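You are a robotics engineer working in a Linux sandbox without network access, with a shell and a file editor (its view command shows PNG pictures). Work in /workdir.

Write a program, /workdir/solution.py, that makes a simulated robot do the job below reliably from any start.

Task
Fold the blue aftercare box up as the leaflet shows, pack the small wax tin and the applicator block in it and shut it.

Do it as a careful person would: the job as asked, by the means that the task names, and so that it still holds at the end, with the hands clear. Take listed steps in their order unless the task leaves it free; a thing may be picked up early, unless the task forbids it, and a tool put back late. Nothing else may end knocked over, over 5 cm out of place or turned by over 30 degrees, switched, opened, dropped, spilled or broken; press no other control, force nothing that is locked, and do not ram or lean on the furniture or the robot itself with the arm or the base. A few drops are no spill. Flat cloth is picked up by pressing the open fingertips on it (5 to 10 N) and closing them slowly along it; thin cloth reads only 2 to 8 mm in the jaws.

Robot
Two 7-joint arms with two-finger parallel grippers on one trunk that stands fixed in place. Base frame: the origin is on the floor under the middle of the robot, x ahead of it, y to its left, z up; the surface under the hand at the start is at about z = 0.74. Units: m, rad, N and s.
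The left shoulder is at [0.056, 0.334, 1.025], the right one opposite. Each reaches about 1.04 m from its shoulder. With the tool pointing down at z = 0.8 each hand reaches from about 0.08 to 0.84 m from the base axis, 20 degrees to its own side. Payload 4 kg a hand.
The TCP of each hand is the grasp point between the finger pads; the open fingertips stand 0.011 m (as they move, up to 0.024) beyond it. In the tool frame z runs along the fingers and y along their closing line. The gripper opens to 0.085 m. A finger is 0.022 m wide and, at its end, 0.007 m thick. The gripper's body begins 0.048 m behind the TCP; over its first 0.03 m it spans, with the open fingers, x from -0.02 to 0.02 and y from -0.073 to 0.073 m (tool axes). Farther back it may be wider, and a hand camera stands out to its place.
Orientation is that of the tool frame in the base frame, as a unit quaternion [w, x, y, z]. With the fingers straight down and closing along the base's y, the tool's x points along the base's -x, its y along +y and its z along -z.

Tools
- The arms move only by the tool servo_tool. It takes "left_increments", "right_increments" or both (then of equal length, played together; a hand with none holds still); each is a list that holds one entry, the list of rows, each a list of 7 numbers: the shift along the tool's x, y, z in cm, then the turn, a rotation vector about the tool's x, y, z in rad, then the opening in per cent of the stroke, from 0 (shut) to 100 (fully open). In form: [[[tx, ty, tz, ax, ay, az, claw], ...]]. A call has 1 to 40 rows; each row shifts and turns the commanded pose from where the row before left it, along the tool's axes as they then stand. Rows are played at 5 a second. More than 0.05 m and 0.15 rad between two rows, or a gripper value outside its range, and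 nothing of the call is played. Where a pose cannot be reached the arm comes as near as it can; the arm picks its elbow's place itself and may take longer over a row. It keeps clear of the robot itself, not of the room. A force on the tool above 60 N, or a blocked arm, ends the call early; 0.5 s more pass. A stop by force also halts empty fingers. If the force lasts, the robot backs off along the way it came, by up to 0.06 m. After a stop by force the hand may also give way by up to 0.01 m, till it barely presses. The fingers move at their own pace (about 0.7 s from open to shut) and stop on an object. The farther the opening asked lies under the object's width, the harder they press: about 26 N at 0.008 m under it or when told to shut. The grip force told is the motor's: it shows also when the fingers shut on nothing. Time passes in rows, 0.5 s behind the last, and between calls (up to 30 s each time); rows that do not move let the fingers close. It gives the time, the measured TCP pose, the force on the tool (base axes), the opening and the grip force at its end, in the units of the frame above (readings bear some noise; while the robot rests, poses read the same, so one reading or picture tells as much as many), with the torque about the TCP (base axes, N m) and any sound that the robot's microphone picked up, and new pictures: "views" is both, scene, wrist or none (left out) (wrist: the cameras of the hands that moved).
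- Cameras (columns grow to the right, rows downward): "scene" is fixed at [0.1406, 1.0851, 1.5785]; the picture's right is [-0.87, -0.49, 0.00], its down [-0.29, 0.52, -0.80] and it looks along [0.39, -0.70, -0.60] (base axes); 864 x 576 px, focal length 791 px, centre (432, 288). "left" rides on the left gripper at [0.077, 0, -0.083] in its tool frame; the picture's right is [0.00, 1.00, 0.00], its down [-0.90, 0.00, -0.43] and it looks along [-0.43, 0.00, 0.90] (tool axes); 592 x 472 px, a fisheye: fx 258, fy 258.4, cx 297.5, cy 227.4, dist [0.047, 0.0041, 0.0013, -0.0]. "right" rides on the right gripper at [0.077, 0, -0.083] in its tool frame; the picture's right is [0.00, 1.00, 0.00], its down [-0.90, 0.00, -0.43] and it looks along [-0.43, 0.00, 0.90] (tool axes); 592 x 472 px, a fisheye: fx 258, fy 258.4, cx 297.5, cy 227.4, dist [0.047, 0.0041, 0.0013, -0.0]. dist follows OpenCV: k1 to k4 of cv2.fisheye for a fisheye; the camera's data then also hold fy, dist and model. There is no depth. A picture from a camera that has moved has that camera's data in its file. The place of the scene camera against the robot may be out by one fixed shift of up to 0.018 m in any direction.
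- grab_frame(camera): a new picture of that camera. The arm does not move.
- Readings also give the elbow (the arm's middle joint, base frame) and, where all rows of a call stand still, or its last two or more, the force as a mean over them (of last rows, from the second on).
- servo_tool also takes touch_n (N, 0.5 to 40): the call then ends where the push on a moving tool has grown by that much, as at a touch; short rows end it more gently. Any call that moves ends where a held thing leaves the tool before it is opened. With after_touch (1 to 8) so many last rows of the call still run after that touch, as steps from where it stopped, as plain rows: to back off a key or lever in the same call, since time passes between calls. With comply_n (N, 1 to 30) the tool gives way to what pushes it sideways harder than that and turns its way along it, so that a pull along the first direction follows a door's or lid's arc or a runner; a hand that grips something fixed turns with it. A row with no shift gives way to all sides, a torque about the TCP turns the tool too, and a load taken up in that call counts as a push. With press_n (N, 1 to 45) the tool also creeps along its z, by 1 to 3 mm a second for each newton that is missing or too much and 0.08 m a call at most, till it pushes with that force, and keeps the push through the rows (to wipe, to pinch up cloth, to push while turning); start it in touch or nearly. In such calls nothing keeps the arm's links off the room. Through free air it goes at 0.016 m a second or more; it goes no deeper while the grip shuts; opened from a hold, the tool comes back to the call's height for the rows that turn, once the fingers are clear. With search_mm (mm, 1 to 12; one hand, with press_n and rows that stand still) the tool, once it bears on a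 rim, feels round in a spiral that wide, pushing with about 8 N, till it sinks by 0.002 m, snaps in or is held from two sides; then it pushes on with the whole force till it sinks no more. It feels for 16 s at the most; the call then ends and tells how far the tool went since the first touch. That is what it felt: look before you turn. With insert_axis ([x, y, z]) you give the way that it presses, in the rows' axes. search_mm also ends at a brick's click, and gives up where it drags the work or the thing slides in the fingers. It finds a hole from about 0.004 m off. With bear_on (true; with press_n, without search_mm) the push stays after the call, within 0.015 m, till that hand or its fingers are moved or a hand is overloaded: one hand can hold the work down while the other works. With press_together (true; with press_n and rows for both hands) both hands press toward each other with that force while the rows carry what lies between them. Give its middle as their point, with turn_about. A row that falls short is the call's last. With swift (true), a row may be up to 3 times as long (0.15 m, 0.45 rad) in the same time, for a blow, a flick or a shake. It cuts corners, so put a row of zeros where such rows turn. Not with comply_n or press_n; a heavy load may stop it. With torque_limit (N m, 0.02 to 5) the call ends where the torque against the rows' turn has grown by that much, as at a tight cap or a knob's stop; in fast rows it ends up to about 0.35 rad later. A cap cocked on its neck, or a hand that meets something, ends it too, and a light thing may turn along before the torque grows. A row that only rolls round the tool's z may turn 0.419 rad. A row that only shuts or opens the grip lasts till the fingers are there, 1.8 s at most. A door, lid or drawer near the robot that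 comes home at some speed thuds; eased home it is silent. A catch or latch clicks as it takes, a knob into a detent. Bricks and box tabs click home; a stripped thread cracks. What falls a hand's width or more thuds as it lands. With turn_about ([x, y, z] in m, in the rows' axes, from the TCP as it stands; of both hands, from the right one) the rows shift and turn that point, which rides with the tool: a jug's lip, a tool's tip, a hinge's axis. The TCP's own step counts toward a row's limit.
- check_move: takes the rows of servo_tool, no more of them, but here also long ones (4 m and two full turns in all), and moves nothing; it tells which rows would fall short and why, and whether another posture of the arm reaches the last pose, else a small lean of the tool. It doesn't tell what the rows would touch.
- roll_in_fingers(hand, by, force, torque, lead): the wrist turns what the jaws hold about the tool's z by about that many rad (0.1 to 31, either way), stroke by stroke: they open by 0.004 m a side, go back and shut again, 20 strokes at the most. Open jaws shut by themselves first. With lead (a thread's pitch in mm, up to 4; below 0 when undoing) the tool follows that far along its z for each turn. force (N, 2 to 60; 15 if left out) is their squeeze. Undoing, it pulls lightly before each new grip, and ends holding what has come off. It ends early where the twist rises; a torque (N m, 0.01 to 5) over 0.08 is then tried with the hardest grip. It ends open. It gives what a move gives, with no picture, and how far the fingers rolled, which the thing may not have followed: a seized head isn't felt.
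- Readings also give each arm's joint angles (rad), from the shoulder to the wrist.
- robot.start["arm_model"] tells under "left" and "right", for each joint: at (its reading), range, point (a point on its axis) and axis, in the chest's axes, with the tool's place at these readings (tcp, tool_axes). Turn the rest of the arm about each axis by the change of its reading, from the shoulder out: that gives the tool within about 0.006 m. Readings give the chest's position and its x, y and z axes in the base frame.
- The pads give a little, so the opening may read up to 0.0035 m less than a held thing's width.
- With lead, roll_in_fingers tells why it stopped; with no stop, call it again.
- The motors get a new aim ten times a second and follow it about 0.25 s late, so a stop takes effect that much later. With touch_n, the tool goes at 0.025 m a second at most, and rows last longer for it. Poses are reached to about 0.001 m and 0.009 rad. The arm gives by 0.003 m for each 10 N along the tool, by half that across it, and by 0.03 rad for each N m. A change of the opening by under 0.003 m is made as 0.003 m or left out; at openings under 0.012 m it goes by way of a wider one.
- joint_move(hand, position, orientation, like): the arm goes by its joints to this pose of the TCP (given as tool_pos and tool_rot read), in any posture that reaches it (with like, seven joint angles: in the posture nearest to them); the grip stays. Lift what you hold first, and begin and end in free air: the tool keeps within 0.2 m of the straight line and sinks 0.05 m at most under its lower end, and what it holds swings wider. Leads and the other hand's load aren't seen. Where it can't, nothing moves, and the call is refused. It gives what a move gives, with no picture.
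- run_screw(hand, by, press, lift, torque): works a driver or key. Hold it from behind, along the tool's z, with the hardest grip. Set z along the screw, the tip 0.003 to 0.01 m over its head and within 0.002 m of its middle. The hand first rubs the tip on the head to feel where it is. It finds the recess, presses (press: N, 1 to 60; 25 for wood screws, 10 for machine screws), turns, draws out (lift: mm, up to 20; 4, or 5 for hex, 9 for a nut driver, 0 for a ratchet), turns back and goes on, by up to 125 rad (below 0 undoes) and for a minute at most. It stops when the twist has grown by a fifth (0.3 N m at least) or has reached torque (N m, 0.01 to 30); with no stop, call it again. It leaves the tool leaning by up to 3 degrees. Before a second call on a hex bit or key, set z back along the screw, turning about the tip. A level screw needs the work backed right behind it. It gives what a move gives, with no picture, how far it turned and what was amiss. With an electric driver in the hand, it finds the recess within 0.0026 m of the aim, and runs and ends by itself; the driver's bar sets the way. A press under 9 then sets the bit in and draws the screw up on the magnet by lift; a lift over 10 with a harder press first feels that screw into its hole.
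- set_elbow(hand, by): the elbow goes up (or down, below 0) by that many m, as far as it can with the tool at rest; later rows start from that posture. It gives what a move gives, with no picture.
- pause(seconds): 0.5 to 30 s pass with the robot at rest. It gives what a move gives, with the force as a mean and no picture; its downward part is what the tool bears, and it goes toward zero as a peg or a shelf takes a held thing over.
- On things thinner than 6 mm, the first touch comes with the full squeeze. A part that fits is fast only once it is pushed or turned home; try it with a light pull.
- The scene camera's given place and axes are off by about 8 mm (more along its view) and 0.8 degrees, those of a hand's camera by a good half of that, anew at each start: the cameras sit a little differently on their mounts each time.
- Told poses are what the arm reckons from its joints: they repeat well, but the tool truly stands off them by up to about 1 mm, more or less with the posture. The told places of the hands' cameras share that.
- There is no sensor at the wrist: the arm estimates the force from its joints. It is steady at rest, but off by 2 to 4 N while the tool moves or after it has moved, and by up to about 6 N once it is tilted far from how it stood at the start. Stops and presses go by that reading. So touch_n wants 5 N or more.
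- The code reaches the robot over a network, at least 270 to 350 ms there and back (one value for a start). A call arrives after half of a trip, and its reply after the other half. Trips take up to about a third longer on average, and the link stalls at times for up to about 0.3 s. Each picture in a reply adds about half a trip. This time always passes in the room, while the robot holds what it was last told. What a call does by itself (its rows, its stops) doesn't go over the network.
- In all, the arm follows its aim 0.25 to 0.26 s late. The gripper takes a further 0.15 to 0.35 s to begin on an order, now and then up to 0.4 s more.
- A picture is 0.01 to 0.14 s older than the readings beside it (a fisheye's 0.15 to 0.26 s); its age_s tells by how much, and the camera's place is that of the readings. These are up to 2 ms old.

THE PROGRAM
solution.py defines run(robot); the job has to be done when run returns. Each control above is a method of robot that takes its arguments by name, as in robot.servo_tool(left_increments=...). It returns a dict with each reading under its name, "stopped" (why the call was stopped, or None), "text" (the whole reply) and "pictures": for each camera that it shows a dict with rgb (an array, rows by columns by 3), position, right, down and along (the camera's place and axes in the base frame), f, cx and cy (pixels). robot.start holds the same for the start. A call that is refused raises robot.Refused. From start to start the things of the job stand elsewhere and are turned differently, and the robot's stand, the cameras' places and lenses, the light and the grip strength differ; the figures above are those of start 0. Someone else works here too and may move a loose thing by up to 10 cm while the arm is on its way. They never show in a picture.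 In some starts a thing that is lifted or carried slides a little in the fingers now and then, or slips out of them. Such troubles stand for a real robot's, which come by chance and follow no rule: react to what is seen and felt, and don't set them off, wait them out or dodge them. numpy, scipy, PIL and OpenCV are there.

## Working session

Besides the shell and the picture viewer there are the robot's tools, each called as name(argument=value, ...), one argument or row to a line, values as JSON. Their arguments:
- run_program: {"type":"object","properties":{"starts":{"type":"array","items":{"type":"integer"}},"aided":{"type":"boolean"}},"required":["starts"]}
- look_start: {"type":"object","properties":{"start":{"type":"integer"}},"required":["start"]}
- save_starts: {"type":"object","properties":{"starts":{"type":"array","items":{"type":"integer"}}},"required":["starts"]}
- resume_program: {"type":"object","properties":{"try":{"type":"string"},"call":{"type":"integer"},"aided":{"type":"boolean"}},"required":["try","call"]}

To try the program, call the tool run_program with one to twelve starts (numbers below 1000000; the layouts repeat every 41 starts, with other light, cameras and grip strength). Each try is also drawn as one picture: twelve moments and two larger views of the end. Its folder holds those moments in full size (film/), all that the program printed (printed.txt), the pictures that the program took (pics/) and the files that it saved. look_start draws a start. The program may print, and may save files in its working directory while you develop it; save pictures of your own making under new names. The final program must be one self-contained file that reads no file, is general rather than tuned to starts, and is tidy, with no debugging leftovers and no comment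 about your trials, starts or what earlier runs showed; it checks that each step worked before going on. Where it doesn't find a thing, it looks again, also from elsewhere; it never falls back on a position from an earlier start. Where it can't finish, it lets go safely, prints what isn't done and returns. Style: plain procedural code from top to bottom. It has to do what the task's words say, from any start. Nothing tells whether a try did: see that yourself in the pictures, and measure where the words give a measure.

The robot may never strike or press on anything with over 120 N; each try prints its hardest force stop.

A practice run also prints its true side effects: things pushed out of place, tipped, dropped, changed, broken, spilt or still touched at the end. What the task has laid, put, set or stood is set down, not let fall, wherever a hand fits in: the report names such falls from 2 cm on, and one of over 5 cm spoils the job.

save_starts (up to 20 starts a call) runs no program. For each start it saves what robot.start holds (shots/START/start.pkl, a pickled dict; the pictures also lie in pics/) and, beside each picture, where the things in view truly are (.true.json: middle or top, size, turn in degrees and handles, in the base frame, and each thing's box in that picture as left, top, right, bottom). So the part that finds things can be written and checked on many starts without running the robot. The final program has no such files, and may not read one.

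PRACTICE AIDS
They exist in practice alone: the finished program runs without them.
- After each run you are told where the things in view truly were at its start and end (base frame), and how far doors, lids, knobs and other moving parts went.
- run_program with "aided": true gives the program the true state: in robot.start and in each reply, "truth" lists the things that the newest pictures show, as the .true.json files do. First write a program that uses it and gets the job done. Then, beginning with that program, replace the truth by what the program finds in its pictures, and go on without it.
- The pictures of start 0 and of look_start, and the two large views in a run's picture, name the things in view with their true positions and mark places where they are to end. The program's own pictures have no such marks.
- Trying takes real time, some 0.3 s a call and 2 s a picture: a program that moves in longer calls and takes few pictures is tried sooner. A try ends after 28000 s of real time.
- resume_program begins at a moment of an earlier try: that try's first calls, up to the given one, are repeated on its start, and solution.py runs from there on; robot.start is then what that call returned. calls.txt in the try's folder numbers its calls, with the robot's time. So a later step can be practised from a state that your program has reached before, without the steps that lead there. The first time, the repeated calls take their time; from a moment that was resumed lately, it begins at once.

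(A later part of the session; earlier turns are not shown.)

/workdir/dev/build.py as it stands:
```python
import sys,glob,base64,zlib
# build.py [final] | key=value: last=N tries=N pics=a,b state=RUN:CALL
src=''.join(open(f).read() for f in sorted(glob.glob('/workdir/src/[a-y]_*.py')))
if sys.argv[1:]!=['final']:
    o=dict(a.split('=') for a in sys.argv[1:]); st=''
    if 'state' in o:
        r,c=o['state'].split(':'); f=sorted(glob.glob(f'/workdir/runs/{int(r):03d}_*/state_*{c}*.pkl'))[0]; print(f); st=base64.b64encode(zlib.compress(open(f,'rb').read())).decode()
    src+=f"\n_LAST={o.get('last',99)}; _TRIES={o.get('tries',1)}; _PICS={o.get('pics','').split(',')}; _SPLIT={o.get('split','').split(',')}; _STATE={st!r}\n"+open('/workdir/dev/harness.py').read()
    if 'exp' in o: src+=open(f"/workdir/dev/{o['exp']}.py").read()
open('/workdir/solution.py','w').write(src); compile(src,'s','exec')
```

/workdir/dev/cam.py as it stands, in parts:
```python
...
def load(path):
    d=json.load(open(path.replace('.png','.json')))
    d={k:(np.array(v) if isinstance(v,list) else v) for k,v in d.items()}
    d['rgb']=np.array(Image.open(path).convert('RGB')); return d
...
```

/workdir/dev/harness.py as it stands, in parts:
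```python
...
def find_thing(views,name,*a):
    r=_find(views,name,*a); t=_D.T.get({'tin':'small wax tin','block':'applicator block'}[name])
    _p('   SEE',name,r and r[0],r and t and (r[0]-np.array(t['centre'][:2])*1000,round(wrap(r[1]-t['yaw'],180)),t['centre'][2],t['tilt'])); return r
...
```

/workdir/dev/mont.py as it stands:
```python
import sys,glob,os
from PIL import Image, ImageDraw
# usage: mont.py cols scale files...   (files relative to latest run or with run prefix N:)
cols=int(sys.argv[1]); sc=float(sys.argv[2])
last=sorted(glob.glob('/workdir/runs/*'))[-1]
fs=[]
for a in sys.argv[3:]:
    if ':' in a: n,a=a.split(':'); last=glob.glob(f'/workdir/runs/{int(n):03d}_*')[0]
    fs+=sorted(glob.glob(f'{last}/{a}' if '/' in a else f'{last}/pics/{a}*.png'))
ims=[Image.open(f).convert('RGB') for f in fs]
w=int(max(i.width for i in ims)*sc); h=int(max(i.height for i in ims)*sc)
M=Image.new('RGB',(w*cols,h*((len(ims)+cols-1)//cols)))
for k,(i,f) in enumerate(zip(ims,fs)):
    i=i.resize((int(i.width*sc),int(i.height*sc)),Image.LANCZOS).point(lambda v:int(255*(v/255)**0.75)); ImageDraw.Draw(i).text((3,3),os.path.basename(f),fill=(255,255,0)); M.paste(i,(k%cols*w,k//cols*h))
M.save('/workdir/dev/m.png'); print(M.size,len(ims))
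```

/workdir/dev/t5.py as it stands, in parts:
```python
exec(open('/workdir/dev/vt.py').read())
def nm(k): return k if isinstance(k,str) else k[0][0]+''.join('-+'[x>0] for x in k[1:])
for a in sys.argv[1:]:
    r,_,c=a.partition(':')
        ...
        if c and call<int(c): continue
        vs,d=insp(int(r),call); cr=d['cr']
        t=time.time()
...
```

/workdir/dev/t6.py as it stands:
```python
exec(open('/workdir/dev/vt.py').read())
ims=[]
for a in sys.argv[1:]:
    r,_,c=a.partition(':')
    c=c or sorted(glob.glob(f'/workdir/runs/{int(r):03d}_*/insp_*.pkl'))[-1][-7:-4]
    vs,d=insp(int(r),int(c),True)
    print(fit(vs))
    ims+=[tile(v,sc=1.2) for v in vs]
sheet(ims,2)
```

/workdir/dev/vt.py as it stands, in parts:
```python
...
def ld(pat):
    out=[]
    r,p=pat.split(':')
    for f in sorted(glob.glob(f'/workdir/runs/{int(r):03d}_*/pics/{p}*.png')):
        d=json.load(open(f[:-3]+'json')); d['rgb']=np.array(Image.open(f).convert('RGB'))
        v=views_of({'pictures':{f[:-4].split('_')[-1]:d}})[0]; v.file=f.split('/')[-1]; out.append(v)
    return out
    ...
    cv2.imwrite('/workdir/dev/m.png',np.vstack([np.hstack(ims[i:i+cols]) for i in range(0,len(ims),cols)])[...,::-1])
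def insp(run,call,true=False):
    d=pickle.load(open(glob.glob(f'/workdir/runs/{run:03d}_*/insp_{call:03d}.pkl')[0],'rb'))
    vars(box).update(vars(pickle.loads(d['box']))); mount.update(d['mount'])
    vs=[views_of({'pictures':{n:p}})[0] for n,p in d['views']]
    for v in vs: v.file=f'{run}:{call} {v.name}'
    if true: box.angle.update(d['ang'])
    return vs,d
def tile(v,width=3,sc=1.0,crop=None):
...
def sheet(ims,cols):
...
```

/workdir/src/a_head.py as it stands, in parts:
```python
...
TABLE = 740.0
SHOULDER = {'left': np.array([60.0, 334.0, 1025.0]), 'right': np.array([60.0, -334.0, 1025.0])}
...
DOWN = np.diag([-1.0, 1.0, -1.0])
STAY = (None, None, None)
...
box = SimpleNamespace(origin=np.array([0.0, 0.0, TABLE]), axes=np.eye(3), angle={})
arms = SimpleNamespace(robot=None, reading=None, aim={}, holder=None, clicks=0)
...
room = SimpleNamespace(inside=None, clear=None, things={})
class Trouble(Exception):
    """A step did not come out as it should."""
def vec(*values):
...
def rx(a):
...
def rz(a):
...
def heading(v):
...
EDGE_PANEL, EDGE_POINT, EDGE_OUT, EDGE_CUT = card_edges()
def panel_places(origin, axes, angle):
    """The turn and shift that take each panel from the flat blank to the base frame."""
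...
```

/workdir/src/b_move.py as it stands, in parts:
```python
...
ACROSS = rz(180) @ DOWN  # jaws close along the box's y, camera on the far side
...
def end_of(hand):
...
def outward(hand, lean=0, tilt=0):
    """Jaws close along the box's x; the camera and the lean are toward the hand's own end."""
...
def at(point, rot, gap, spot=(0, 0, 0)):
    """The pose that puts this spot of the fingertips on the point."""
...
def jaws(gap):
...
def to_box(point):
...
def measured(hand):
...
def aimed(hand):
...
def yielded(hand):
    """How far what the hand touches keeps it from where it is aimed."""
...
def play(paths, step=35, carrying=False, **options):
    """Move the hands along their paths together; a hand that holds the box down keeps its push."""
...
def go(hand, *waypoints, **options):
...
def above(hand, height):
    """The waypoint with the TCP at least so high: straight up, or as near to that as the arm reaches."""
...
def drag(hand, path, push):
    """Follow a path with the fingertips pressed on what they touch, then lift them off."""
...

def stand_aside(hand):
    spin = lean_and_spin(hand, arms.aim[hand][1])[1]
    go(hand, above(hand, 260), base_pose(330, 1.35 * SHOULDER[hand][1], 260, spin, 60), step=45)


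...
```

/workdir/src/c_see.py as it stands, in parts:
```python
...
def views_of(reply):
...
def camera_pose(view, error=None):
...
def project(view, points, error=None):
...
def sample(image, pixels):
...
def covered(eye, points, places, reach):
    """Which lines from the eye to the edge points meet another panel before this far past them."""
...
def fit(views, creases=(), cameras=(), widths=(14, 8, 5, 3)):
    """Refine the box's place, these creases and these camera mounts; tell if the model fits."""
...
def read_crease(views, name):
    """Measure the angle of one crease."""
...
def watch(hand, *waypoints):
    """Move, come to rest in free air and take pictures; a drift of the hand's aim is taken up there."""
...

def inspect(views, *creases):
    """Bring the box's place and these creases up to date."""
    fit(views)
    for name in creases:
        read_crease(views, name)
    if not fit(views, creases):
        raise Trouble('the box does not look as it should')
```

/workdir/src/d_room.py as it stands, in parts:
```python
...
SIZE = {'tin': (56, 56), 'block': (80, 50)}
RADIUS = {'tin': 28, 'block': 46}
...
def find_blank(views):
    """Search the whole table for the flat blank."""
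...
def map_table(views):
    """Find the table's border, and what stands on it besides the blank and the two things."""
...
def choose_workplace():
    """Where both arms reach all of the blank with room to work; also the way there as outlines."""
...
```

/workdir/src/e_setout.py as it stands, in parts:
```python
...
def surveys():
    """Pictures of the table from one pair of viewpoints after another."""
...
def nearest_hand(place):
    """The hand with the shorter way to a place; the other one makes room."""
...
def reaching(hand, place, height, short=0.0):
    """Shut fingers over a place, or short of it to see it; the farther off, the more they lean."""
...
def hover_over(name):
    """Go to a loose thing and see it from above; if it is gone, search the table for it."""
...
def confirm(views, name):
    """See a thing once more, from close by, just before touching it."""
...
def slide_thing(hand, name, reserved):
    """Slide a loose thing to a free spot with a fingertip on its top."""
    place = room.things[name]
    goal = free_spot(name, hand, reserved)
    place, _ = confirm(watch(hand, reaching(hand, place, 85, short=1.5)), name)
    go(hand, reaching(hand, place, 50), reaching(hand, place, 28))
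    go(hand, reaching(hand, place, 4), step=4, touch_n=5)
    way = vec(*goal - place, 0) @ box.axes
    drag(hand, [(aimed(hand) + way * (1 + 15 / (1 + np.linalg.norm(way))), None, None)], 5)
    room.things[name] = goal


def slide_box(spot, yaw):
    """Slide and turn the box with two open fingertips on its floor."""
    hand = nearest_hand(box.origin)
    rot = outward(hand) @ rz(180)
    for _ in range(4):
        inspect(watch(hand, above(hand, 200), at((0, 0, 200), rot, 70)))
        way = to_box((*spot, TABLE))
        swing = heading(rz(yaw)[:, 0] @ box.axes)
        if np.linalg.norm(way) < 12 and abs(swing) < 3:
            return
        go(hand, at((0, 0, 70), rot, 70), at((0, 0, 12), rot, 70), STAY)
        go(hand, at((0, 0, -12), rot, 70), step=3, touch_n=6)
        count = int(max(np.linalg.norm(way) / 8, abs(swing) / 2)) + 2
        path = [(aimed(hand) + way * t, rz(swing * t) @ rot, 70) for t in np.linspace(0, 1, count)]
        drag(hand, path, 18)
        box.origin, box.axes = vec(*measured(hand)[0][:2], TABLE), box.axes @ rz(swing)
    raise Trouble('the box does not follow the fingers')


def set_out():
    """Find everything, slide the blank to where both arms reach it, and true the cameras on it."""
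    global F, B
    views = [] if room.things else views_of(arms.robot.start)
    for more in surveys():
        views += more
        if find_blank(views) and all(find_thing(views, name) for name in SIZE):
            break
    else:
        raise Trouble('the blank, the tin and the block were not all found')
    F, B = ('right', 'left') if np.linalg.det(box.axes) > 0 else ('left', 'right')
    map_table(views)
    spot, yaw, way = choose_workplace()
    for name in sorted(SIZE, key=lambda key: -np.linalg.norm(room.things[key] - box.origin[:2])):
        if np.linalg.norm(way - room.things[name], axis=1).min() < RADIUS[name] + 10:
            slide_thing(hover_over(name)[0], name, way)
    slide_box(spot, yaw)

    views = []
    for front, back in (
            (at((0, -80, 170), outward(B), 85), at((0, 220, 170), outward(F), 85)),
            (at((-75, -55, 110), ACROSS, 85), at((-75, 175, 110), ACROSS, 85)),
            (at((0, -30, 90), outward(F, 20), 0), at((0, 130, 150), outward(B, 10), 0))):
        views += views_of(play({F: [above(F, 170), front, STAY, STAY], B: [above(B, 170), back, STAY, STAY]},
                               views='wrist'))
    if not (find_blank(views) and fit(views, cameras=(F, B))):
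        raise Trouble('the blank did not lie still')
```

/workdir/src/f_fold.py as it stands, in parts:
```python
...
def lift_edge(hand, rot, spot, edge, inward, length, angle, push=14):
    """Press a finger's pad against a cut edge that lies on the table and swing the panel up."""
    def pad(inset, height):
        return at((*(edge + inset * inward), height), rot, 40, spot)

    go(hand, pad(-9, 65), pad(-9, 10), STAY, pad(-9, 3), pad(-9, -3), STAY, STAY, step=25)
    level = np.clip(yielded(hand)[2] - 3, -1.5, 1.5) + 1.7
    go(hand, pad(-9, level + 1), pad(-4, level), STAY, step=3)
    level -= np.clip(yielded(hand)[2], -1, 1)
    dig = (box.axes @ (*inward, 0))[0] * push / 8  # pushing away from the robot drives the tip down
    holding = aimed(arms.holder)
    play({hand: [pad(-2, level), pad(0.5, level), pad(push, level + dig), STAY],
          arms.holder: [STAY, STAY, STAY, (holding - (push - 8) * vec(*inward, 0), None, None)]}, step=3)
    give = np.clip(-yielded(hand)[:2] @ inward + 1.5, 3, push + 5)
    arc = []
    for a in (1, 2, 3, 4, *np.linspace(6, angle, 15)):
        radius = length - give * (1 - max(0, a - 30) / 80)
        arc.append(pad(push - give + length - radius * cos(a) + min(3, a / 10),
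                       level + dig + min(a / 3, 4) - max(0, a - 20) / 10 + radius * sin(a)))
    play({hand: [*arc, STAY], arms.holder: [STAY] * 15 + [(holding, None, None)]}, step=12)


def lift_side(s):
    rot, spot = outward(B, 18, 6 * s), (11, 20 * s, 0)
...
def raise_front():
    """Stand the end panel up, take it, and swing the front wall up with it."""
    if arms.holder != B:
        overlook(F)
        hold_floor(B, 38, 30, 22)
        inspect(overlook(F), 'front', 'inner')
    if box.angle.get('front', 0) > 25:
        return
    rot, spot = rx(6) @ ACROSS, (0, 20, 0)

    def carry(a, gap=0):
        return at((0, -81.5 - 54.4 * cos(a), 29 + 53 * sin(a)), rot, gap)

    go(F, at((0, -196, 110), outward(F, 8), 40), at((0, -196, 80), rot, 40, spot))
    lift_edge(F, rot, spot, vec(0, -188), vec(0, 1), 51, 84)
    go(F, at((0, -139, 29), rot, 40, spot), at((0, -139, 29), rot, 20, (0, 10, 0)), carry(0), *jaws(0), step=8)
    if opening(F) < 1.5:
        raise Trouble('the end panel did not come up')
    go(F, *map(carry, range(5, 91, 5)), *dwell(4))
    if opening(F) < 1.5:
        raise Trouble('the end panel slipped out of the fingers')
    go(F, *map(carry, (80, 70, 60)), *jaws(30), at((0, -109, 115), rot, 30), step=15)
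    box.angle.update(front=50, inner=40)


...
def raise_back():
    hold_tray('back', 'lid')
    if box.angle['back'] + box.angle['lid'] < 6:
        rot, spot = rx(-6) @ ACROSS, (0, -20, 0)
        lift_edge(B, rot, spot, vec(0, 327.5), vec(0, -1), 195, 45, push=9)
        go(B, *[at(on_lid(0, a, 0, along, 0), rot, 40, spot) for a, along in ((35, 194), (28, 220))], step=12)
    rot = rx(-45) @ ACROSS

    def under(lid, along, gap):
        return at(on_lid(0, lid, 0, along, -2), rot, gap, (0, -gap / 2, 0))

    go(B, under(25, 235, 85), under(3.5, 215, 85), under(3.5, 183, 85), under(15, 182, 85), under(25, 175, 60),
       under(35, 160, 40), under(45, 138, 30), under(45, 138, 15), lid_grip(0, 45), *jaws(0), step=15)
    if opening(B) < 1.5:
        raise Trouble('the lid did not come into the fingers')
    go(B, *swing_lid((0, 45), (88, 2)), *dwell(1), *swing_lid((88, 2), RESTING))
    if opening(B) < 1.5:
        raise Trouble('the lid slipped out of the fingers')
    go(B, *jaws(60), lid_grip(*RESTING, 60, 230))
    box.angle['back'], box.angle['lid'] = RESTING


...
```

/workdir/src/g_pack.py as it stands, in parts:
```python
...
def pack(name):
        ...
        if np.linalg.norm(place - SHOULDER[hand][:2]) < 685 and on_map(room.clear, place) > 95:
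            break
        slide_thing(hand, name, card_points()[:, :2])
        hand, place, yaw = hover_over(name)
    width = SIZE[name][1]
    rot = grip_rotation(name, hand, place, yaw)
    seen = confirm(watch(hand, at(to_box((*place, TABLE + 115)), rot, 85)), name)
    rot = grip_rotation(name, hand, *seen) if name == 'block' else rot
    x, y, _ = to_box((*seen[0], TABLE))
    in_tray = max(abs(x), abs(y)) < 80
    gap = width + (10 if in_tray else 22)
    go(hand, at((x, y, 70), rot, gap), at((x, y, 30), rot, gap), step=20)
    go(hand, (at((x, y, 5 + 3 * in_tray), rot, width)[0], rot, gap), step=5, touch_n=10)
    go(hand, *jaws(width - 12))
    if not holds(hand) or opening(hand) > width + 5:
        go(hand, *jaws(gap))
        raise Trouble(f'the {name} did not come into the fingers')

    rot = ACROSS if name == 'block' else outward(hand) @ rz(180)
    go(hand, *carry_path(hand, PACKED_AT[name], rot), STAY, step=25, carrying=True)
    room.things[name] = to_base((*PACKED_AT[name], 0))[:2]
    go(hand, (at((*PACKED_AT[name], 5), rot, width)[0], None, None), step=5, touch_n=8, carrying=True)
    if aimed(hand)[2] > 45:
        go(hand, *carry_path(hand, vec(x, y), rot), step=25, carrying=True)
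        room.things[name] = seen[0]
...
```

```bash
cd /workdir && python3 - <<'E'
import pickle,glob,numpy as np
np.set_printoptions(precision=2,suppress=True,linewidth=200)
for s in list(range(43))+[52,58]:
    d=pickle.load(open(f'shots/{s}/start.pkl','rb'))
    print(s,*[' '.join(f'{x:.1f}' for x in d[h+'_joint angles'])+' @'+' '.join(f'{x*100:.0f}' for x in d[h+'_tool_pos'])+' |' for h in('left','right')])
for h in ('left','right'):
    m=d['arm_model'][h]; print(m if not isinstance(m,dict) else {k:v for k,v in m.items()})
E
```

```text
0 -0.8 0.7 -1.3 1.5 0.7 1.5 2.6 @51 37 102 | 0.2 0.4 -0.5 1.4 0.2 1.3 2.4 @45 -9 103 |
1 0.6 0.5 1.1 1.5 -0.4 1.4 -2.7 @52 35 103 | 0.1 0.4 -0.6 1.5 0.2 1.4 2.4 @45 -12 104 |
2 -0.0 0.5 -0.6 1.4 0.3 1.3 2.6 @52 17 101 | -0.4 0.5 -1.0 1.5 0.4 1.4 2.6 @49 -24 104 |
3 -0.2 0.5 -0.7 1.5 0.3 1.3 2.6 @49 22 100 | -0.4 0.7 -0.9 1.4 0.6 1.3 2.5 @55 -26 97 |
4 -0.3 0.4 -0.8 1.4 0.3 1.4 2.6 @49 23 105 | -0.2 0.5 -0.8 1.4 0.4 1.4 2.5 @51 -18 104 |
5 -0.0 0.4 -0.4 1.4 0.1 1.4 2.8 @49 23 106 | -0.4 0.6 -1.1 1.5 0.5 1.4 2.4 @49 -23 103 |
6 -0.2 0.5 -0.6 1.6 0.3 1.2 2.6 @49 23 98 | -0.1 0.5 -0.8 1.3 0.4 1.4 2.5 @52 -17 104 |
7 -0.2 0.2 -0.7 1.5 0.2 1.4 2.6 @42 19 107 | 0.1 0.3 -0.6 1.4 0.2 1.5 2.5 @44 -14 108 |
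8 -0.0 0.3 -0.6 1.5 0.2 1.4 2.5 @43 15 106 | -0.8 0.6 -1.5 1.5 0.6 1.5 2.4 @45 -30 106 |
9 0.6 0.5 1.2 1.4 -0.5 1.5 -2.6 @51 36 107 | 0.3 0.4 -0.4 1.3 0.1 1.5 2.5 @45 -8 108 |
10 0.4 0.3 0.8 1.6 -0.3 1.3 -2.6 @46 42 103 | 0.2 0.6 -0.4 1.3 0.3 1.3 2.5 @54 -9 97 |
11 -0.1 0.2 0.5 1.9 -0.1 1.1 -2.4 @37 52 98 | 0.8 0.4 0.0 1.4 -0.0 1.4 2.3 @38 1 106 |
12 0.1 0.4 -0.5 1.5 0.2 1.4 2.5 @44 12 105 | -0.3 0.5 -0.9 1.5 0.4 1.3 2.5 @50 -21 100 |
13 -0.3 0.3 -0.6 1.5 0.2 1.4 2.8 @48 26 106 | -0.4 0.5 -1.0 1.4 0.5 1.4 2.5 @50 -22 103 |
14 0.0 0.3 -0.5 1.5 0.1 1.4 2.6 @43 16 106 | -0.1 0.3 -0.7 1.5 0.2 1.4 2.5 @43 -15 107 |
15 -0.1 0.6 -0.7 1.4 0.4 1.3 2.5 @52 17 100 | -0.8 0.6 -1.5 1.5 0.6 1.6 2.5 @45 -30 108 |
16 -0.5 0.7 -1.1 1.4 0.6 1.4 2.6 @55 31 100 | -0.3 0.4 0.5 1.3 -0.2 1.4 -2.3 @45 -60 105 |
17 0.2 0.5 0.6 1.4 -0.3 1.3 -2.8 @53 40 102 | 0.1 0.6 -0.6 1.2 0.3 1.4 2.4 @53 -10 100 |
18 0.3 0.4 -0.4 1.4 0.2 1.4 2.5 @45 10 107 | -0.4 0.6 -1.2 1.4 0.5 1.5 2.4 @49 -23 104 |
19 0.1 0.5 -0.5 1.4 0.3 1.3 2.5 @52 15 99 | -0.5 0.6 -1.1 1.5 0.5 1.4 2.5 @49 -24 103 |
20 0.5 0.5 0.9 1.5 -0.4 1.3 -2.7 @51 36 102 | 0.3 0.4 -0.4 1.4 0.2 1.3 2.4 @45 -8 103 |
21 0.1 0.6 -0.5 1.3 0.3 1.3 2.5 @53 12 100 | -0.4 0.5 -0.9 1.6 0.4 1.2 2.6 @48 -25 99 |
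22 -0.7 0.8 -1.4 1.4 0.8 1.6 2.5 @53 34 101 | -0.1 0.5 -0.7 1.4 0.4 1.4 2.5 @52 -17 101 |
23 -0.5 0.4 -1.0 1.5 0.4 1.4 2.6 @47 27 105 | -0.2 0.5 -0.8 1.3 0.4 1.5 2.5 @51 -18 105 |
24 -0.1 0.5 -0.7 1.3 0.3 1.4 2.5 @51 18 104 | -0.3 0.3 -0.8 1.6 0.2 1.4 2.5 @42 -19 107 |
25 -0.6 0.5 -1.0 1.4 0.5 1.5 2.7 @51 30 105 | 0.0 0.6 -0.6 1.3 0.3 1.3 2.5 @52 -15 100 |
26 -0.8 0.5 -1.4 1.5 0.5 1.6 2.5 @45 30 108 | -0.2 0.3 -0.8 1.5 0.2 1.4 2.5 @43 -17 108 |
27 2.4 -0.8 1.5 1.6 0.8 1.6 2.2 @48 26 103 | -0.5 0.1 0.2 1.7 -0.0 1.3 -2.4 @33 -55 106 |
28 2.4 -0.9 1.4 1.7 0.9 1.6 2.2 @47 28 101 | -0.5 0.1 0.2 1.7 -0.0 1.4 -2.4 @33 -55 107 |
29 0.1 0.5 -0.5 1.3 0.2 1.4 2.6 @52 16 102 | -0.7 0.6 -1.4 1.6 0.6 1.5 2.4 @47 -27 104 |
30 -0.7 0.6 -1.2 1.5 0.5 1.4 2.6 @50 32 103 | 0.2 0.6 -0.5 1.2 0.3 1.4 2.5 @53 -11 101 |
31 -0.2 0.4 -0.6 1.6 0.2 1.2 2.7 @49 24 100 | -0.5 0.6 -1.2 1.4 0.5 1.5 2.5 @49 -23 106 |
32 -0.4 0.6 -0.9 1.5 0.5 1.3 2.6 @53 28 98 | -0.0 0.6 -0.7 1.3 0.4 1.4 2.5 @52 -15 101 |
33 0.5 0.5 0.9 1.3 -0.4 1.5 -2.8 @53 35 106 | -0.5 0.1 0.2 1.7 -0.0 1.3 -2.4 @33 -55 106 |
34 -0.0 0.3 -0.6 1.5 0.2 1.4 2.5 @43 16 108 | -0.4 0.5 -0.9 1.6 0.4 1.2 2.6 @48 -25 99 |
35 -0.2 0.2 -0.7 1.6 0.1 1.4 2.6 @42 20 108 | -0.6 0.7 -1.1 1.5 0.6 1.3 2.6 @54 -31 97 |
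36 -0.9 0.7 -1.6 1.6 0.7 1.6 2.4 @44 31 106 | 0.2 0.4 -0.4 1.3 0.2 1.5 2.5 @45 -10 108 |
37 -0.2 0.4 -0.5 1.6 0.2 1.2 2.8 @48 26 101 | 0.1 0.4 -0.6 1.4 0.2 1.4 2.4 @45 -11 106 |
38 -0.7 0.5 -1.2 1.5 0.4 1.4 2.6 @46 29 106 | -0.2 0.5 -0.8 1.4 0.4 1.4 2.5 @51 -18 103 |
39 -0.1 0.6 -0.9 1.4 0.5 1.3 2.4 @52 16 98 | -0.8 0.1 0.0 1.7 -0.0 1.4 -2.3 @30 -58 107 |
40 -0.4 0.5 -1.0 1.5 0.4 1.4 2.5 @49 24 102 | -0.3 0.6 -1.0 1.4 0.5 1.4 2.5 @50 -20 102 |
41 -0.6 0.6 -1.2 1.6 0.6 1.3 2.5 @47 27 100 | 0.2 0.6 -0.6 1.2 0.3 1.4 2.4 @54 -8 100 |
42 2.1 -0.8 1.3 1.7 0.7 1.7 2.3 @42 34 107 | -0.2 0.4 0.6 1.3 -0.3 1.5 -2.4 @46 -59 108 |
52 0.0 0.2 0.5 1.9 -0.1 1.1 -2.6 @38 46 98 | 0.9 0.4 0.1 1.3 -0.0 1.4 2.3 @37 5 105 |
58 -0.6 0.7 -1.2 1.5 0.6 1.4 2.5 @51 30 99 | 0.4 0.4 -0.3 1.4 0.1 1.3 2.5 @45 -7 103 |
{'at': [-0.62273, 0.66165, -1.17862, 1.52577, 0.6175, 1.36921, 2.53474], 'range': [[-3.05433, 3.05433], [-2.19911, 2.19911], [-3.05433, 3.05433], [0.03491, 2.53073], [-3.05433, 3.05433], [-2.04204, 2.04204], [-3.05433, 3.05433]], 'point': [[0.06, 0.33, -0.1284], [0.0569, 0.3344, 0.0], [0.1582, 0.4149, 0.166], [0.2608, 0.4857, 0.3356], [0.4264, 0.3646, 0.2977], [0.5116, 0.3054, 0.2766], [0.5116, 0.305, 0.1092]], 'axis': [[0.0, 0.0, -1.0], [-0.5833, 0.8123, 0.0], [0.4991, 0.3584, 0.7889], [0.3693, 0.7356, -0.5678], [0.8056, -0.5581, -0.199], [0.5694, 0.8221, -0.0006], [0.0007, -0.0012, -1.0]], 'slides': [False, False, False, False, False, False, False], 'tcp': [0.5117, 0.3049, -0.0329], 'tool_axes': [[-1.0, -0.0012, -0.0007], [-0.0012, 1.0, -0.0012], [0.0007, -0.0012, -1.0]]}
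{'at': [0.39148, 0.41766, -0.27873, 1.4008, 0.11432, 1.34006, 2.4679], 'range': [[-3.05433, 3.05433], [-2.19911, 2.19911], [-3.05433, 3.05433], [0.03491, 2.53073], [-3.05433, 3.05433], [-2.04204, 2.04204], [-3.05433, 3.05433]], 'point': [[0.06, -0.33, -0.1284], [0.0621, -0.335, 0.0], [0.1434, -0.3083, 0.1923], [0.2184, -0.2707, 0.3853], [0.3731, -0.139, 0.3382], [0.4535, -0.0745, 0.3138], [0.4533, -0.0744, 0.1464]], 'axis': [[0.0, 0.0, 1.0], [-0.3816, 0.9243, 0.0], [-0.3749, -0.1548, -0.9141], [-0.5994, 0.7926, 0.1116], [-0.7605, -0.6074, 0.2296], [-0.624, 0.7814, 0.0005], [0.001, 0.0002, 1.0]], 'slides': [False, False, False, False, False, False, False], 'tcp': [0.4531, -0.0745, 0.0043], 'tool_axes': [[-1.0, -0.0001, 0.001], [-0.0001, 1.0, -0.0002], [-0.001, -0.0002, -1.0]]}
```

```bash
cd /workdir && python3 - <<'E'
s=open('dev/vt.py').read()
s=s.replace("""def insp(run,call,true=False):
    d=pickle.load(open(glob.glob(f'/workdir/runs/{run:03d}_*/insp_{call:03d}.pkl')[0],'rb'))""","""def rdir(run):
    r,_,s=str(run).partition('.'); return glob.glob(f"/workdir/runs/{int(r):03d}_start{s or '*'}")[0]
def insp(run,call=None,true=False):
    call=int(call or sorted(glob.glob(rdir(run)+'/insp_*'))[-1][-7:-4])
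    d=pickle.load(open(f'{rdir(run)}/insp_{call:03d}.pkl','rb'))""")
s=s.replace("glob.glob(f'/workdir/runs/{int(r):03d}_*/pics/{p}*.png')","glob.glob(f'{rdir(r)}/pics/{p}*.png')")
open('dev/vt.py','w').write(s)
open('dev/t6.py','w').write("""exec(open('/workdir/dev/vt.py').read())
ims=[]
for a in sys.argv[1:]:
    r,_,c=a.partition(':')
    vs,d=insp(r,c)
    try: inspect(vs,*d['cr'])
    except Trouble: print('BAD')
    ims+=[tile(v) for v in vs]
sheet(ims,min(3,len(ims)))
""")
s=open('dev/t5.py').read()
s=s.replace("f'/workdir/runs/{int(r):03d}_*/insp_*.pkl'","rdir(r)+'/insp_*.pkl'").replace("insp(int(r),call)","insp(r,call)"); open('dev/t5.py','w').write(s)
s=open('dev/mont.py').read()
s=s.replace("""last=glob.glob(f'/workdir/runs/{int(n):03d}_*')[0]""","""n,_,st=n.partition('.'); last=glob.glob(f"/workdir/runs/{int(n):03d}_start{st or '*'}")[0]"""); open('dev/mont.py','w').write(s)
s=open('dev/build.py').read()
s=s.replace("""f=sorted(glob.glob(f'/workdir/runs/{int(r):03d}_*/state_*{c}*.pkl'))[0]""","""r,_,sn=r.partition('.'); f=sorted(glob.glob(f"/workdir/runs/{int(r):03d}_start{sn or '*'}/state_*{c}*.pkl"))[0]"""); open('dev/build.py','w').write(s)
s=open('dev/l').read()
s=s.replace("${1%%:*}","${1%%.*}").replace("== *:*","== *.*").replace("${1##*:}","${1##*.}"); open('dev/l','w').write(s)
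E
python3 dev/t6.py 68.21:9 68.21; dev/l 68.21 "^41 " 12
```

```text
BAD
/workdir/runs/068_start21
41 103s slide_box<set_out B[0.2 -0.3 215.1] e[0.2 -0.3 0.1] f[0 -1 -1] o68.9/0 
 T box[9.9 -5.4 2.] -5.0d t0
 SEE box[2.3 -1.5 2.] -0.3d t0 
42 105s slide_box<set_out B[-0.2 -0.3 26.4] e[-0.2 -0.3 -0.6] f[-1 0 1] o68.9/0 
43 107s slide_box<set_out B[0.3 -0.3 19.4] e[0.3 -0.3 16.4] f[0 1 2] o69.2/0 TOUCH 5
44 110s drag<slide_box B[-3.3 1.2 17.9] e[5.7 -2.1 -1.5] f[5 -2 15] o71.5/6 
45 111s drag<slide_box B[-4.2 1.9 30.7] e[4.7 -1.4 -63.7] f[-1 0 -2] o68.9/0 LEFT 3
46 114s drag<slide_box B[-9.2 3.4 94.9] e[-0.2 0.1 0.5] f[0 0 -2] o68.9/0 
47 116s slide_box<set_out B[0.5 0 214.8] e[0.5 0 -0.2] f[0 -1 -1] o68.9/0 
 T box[10. -4.8 2.] -5.0d t0
 SEE box[10. -4.8 2.] -5.0d t0 
== TROUBLE the box does not look as it should
```

View /workdir/dev/m.png

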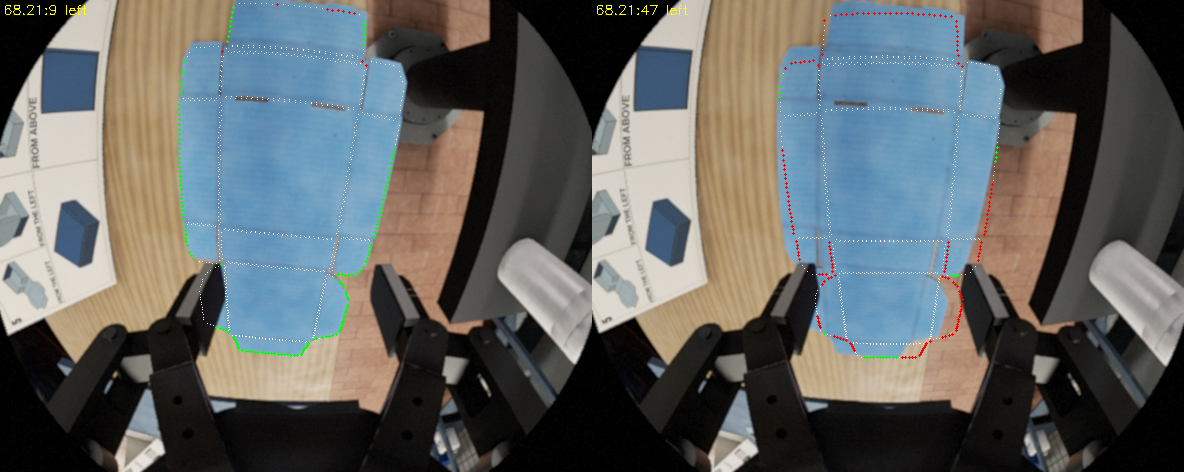

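```bash
cd /workdir && python3 - <<'E'
def edit(p,*pairs):
    s=open(p).read()
    for a,b in pairs:
        if isinstance(a,tuple):
            i=s.index(a[0]); j=s.index(a[1],i) if a[1] else len(s); s=s[:i]+b+s[j:]
        else:
            assert s.count(a)==1,(p,a,s.count(a)); s=s.replace(a,b)
    open(p,'w').write(s)
open('dev/ed.py','w').write('''def edit(p,*pairs):
    p='/workdir/src/'+p if '/' not in p else p
    s=open(p).read()
    for a,b in pairs:
        if isinstance(a,tuple):
            assert s.count(a[0])==1,(p,a,s.count(a[0]))
            i=s.index(a[0]); j=s.index(a[1],i) if a[1] else len(s); s=s[:i]+b+s[j:]
        else:
            assert s.count(a)==1,(p,a,s.count(a)); s=s.replace(a,b)
    open(p,'w').write(s)
''')
edit('src/c_see.py',(('def inspect(',None),'''def search_box(views):
    """Find the box, folded as it is, within 12 cm of where it was."""
    places = panel_places(box.origin, box.axes, box.angle)
    rot, shift = places[0][EDGE_PANEL], places[1][EDGE_PANEL]
    pairs = np.array([np.einsum('nij,nj->ni', rot, EDGE_POINT + off * EDGE_OUT) + shift for off in (-8, 9)])
    shifts = vec(*[(x, y, 0) for x in range(-120, 121, 8) for y in range(-120, 121, 8)])
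    yaws = np.arange(-30, 31, 3)
    scores = -np.add.outer(abs(yaws) / 5, np.linalg.norm(shifts, axis=1) / 20)
    for view in views:
        rim = pairs[:, ~covered(camera_pose(view)[0], pairs[1], places, 1e4)][:, ::2] - box.origin
        for row, yaw in zip(scores, yaws):
            inner, outer = project(view, (rim @ rz(yaw).T)[:, None] + box.origin + shifts[:, None])
            row += ((sample(view.blue, inner) > 0.1) & (sample(view.blue, outer) < 0)).sum(1)
    i, j = np.unravel_index(scores.argmax(), scores.shape)
    box.origin, box.axes = box.origin + shifts[j], rz(yaws[i]) @ box.axes


def inspect(views, *creases):
    """Bring the box's place and these creases up to date."""
    origin, axes, angle = box.origin, box.axes, box.angle
    for wide in (False, True):
        box.angle = dict(angle)
        if wide:
            search_box(views)
        fit(views)
        for name in creases:
            read_crease(views, name)
        if fit(views, creases):
            break
    else:
        box.origin, box.axes, box.angle = origin, axes, angle
        raise Trouble('the box does not look as it should')
    if arms.holder and np.linalg.norm(box.origin - origin) > 18:
        raise Trouble('the box has moved from under the hand')


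'''))
edit('src/f_fold.py',(("    go(hand, pad(-9, 65)","    arc = []"),'''    dig = (box.axes @ (*inward, 0))[0] * push / 8  # pushing away from the robot drives the tip down
    holding = aimed(arms.holder)
    go(hand, pad(-9, 65), pad(-9, 10), STAY, pad(-9, 3), pad(-9, -3), STAY, STAY, step=25)
    table = np.clip(yielded(hand)[2] - 3, -1, 2.5)
    for level in (table + 0.5, table - 0.7):
        play({hand: [pad(-9, level), pad(-4, level), pad(-2, level), pad(0.5, level), pad(push, level + dig), STAY],
              arms.holder: [STAY] * 7 + [(holding - (push - 8) * vec(*inward, 0), None, None)]}, step=3)
        give = min(-yielded(hand)[:2] @ inward + 1.5, push + 5)
        if give > 3.5:
            break
        play({hand: [pad(push, 9), pad(-9, 9), pad(-9, level - 1)], arms.holder: [(holding, None, None)]}, step=6)
    else:
        raise Trouble('the finger slid over the edge')
'''),
("    rot, spot = rx(6) @ ACROSS, (0, 20, 0)","    rot, spot = rx(8) @ ACROSS, (0, 20, 0)"),
("rot, spot = rx(-6) @ ACROSS, (0, -20, 0)","rot, spot = rx(-8) @ ACROSS, (0, -20, 0)"))
edit('src/b_move.py',("def stand_aside(hand):",'''def unwind(hand):
    """Bring the arm into the posture from which its wrist can make all the turns of the job."""
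    side = np.sign(SHOULDER[hand][1])
    x, y, z, w = Rotation.from_matrix(rz(side * 90) @ DOWN).as_quat()
    for place in ((0.44, side * 0.3, 1.06), (0.38, side * 0.45, 1.12)):
        try:
            arms.reading = arms.robot.joint_move(hand=hand, position=list(place), orientation=[w, x, y, z],
                                                 like=[-0.4, 0.4, -0.6, 1.5, 0.25, 1.4, 1.35])
        except arms.robot.Refused:
            continue
        arms.aim[hand] = (*measured(hand), arms.aim[hand][2])
        if not arms.reading['stopped']:
            return
    raise Trouble(f'the {hand} arm did not get into its working posture')


def stand_aside(hand):'''))
edit('src/e_setout.py',
("    go(hand, reaching(hand, place, 4), step=4, touch_n=5)\n","""    if not go(hand, reaching(hand, place, 4), step=4, touch_n=5)['stopped']:
        raise Trouble(f'the {name} is no longer where it was')
"""),
(("def slide_box(","    views = []\n    for front"),'''def slide_box(spot, yaw):
    """Slide and turn the blank with two open fingertips on a narrow panel, where it turns easily."""
    hand = nearest_hand(box.origin)
    rot, pivot = outward(hand) @ rz(180), vec(0, end_of(hand) * 100, 0)
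    for attempt in range(5):
        inspect(watch(hand, above(hand, 200), at(0.3 * pivot + (0, 0, 200), rot, 82)))
        way = to_box((*spot, TABLE))
        swing = heading(rz(yaw)[:, 0] @ box.axes)
        if np.linalg.norm(way) < 10 + 4 * attempt and abs(swing) < 3 + attempt:
            return
        seen_at = box.origin
        inspect(watch(hand, at(pivot + (0, 0, 70), rot, 82), at(pivot + (0, 0, 30), rot, 82)))
        if np.linalg.norm(box.origin - seen_at) > 20:
            raise Trouble('the blank is no longer where it was')
        go(hand, at(pivot + (0, 0, -14), rot, 82), step=4, touch_n=6)
        way += rz(swing) @ pivot - pivot
        way *= 1.05 + 6 / np.linalg.norm(way)  # the fingers bend and slip a little
        swing += np.clip(swing, -2, 2)
        count = int(max(np.linalg.norm(way) / 8, abs(swing) / 1.5)) + 2
        drag(hand, [(aimed(hand) + way * t, rz(swing * t) @ rot, 82) for t in np.linspace(0, 1, count)], 15)
        box.axes = box.axes @ rz(0.8 * swing)
        box.origin = vec(*measured(hand)[0][:2], TABLE) - box.axes @ pivot
    raise Trouble('the blank does not follow the fingers')


def find_all():
    """Find the blank, the tin and the block, and map the table round them."""
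    global F, B
    views = [] if room.things else views_of(arms.robot.start)
    for more in surveys():
        views += more
        if find_blank(views) and all(find_thing(views, name) for name in SIZE):
            F, B = ('right', 'left') if np.linalg.det(box.axes) > 0 else ('left', 'right')
            return map_table(views)
    raise Trouble('the blank, the tin and the block were not all found')


def set_out():
    """Slide the blank to where both arms reach it, clearing its way first, and true the cameras on it."""
    for hand in SHOULDER:
        unwind(hand)
    for _ in range(4):
        find_all()
        spot, yaw, way = choose_workplace()
        in_the_way = [name for name, place in room.things.items()
                      if np.linalg.norm(way - place, axis=1).min() < RADIUS[name] + 10]
        if not in_the_way:
            break
        name = max(in_the_way, key=lambda key: np.linalg.norm(room.things[key] - box.origin[:2]))
        slide_thing(hover_over(name)[0], name, way)
    else:
        raise Trouble('there is no room for the blank')
    slide_box(spot, yaw)

'''))
edit('src/g_pack.py',(("    x, y, _ = to_box((*seen[0], TABLE))","    go(hand, *jaws(width - 12))"),'''    x, y, _ = to_box((*seen[0], TABLE))
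    in_tray = max(abs(x), abs(y)) < 80
    gap = width + (10 if in_tray else 22)
    seen = confirm(watch(hand, at((x, y, 75), rot, gap), at((x, y, 50), rot, gap), at((x, y, 36), rot, gap)), name)
    x, y, _ = to_box((*seen[0], TABLE))
    if go(hand, at((x, y, 28), rot, gap), (at((x, y, 5 + 3 * in_tray), rot, width)[0], rot, gap),
          step=5, touch_n=10)['stopped']:
        raise Trouble(f'the fingers did not get down round the {name}')
'''))
E
python3 dev/t5.py 68.21:40 58:70; python3 dev/build.py tries=2 last=1
```

```text
68.21 41  0.2s [(151, 27)] [ 2.3 -1.5] 
68.21 47 BAD 0.7s [(23, 169)] [10.  -4.8] 
58 70  3.3s [(103, 1), (52, 23)] [-0.2 -1.2] e-- -34/-35 e+- -17/-11
58 77 BAD 7.1s [(42, 68), (26, 44)] [ 1.8 -1.1] e-- 88/-35 e+- 88/-7
```

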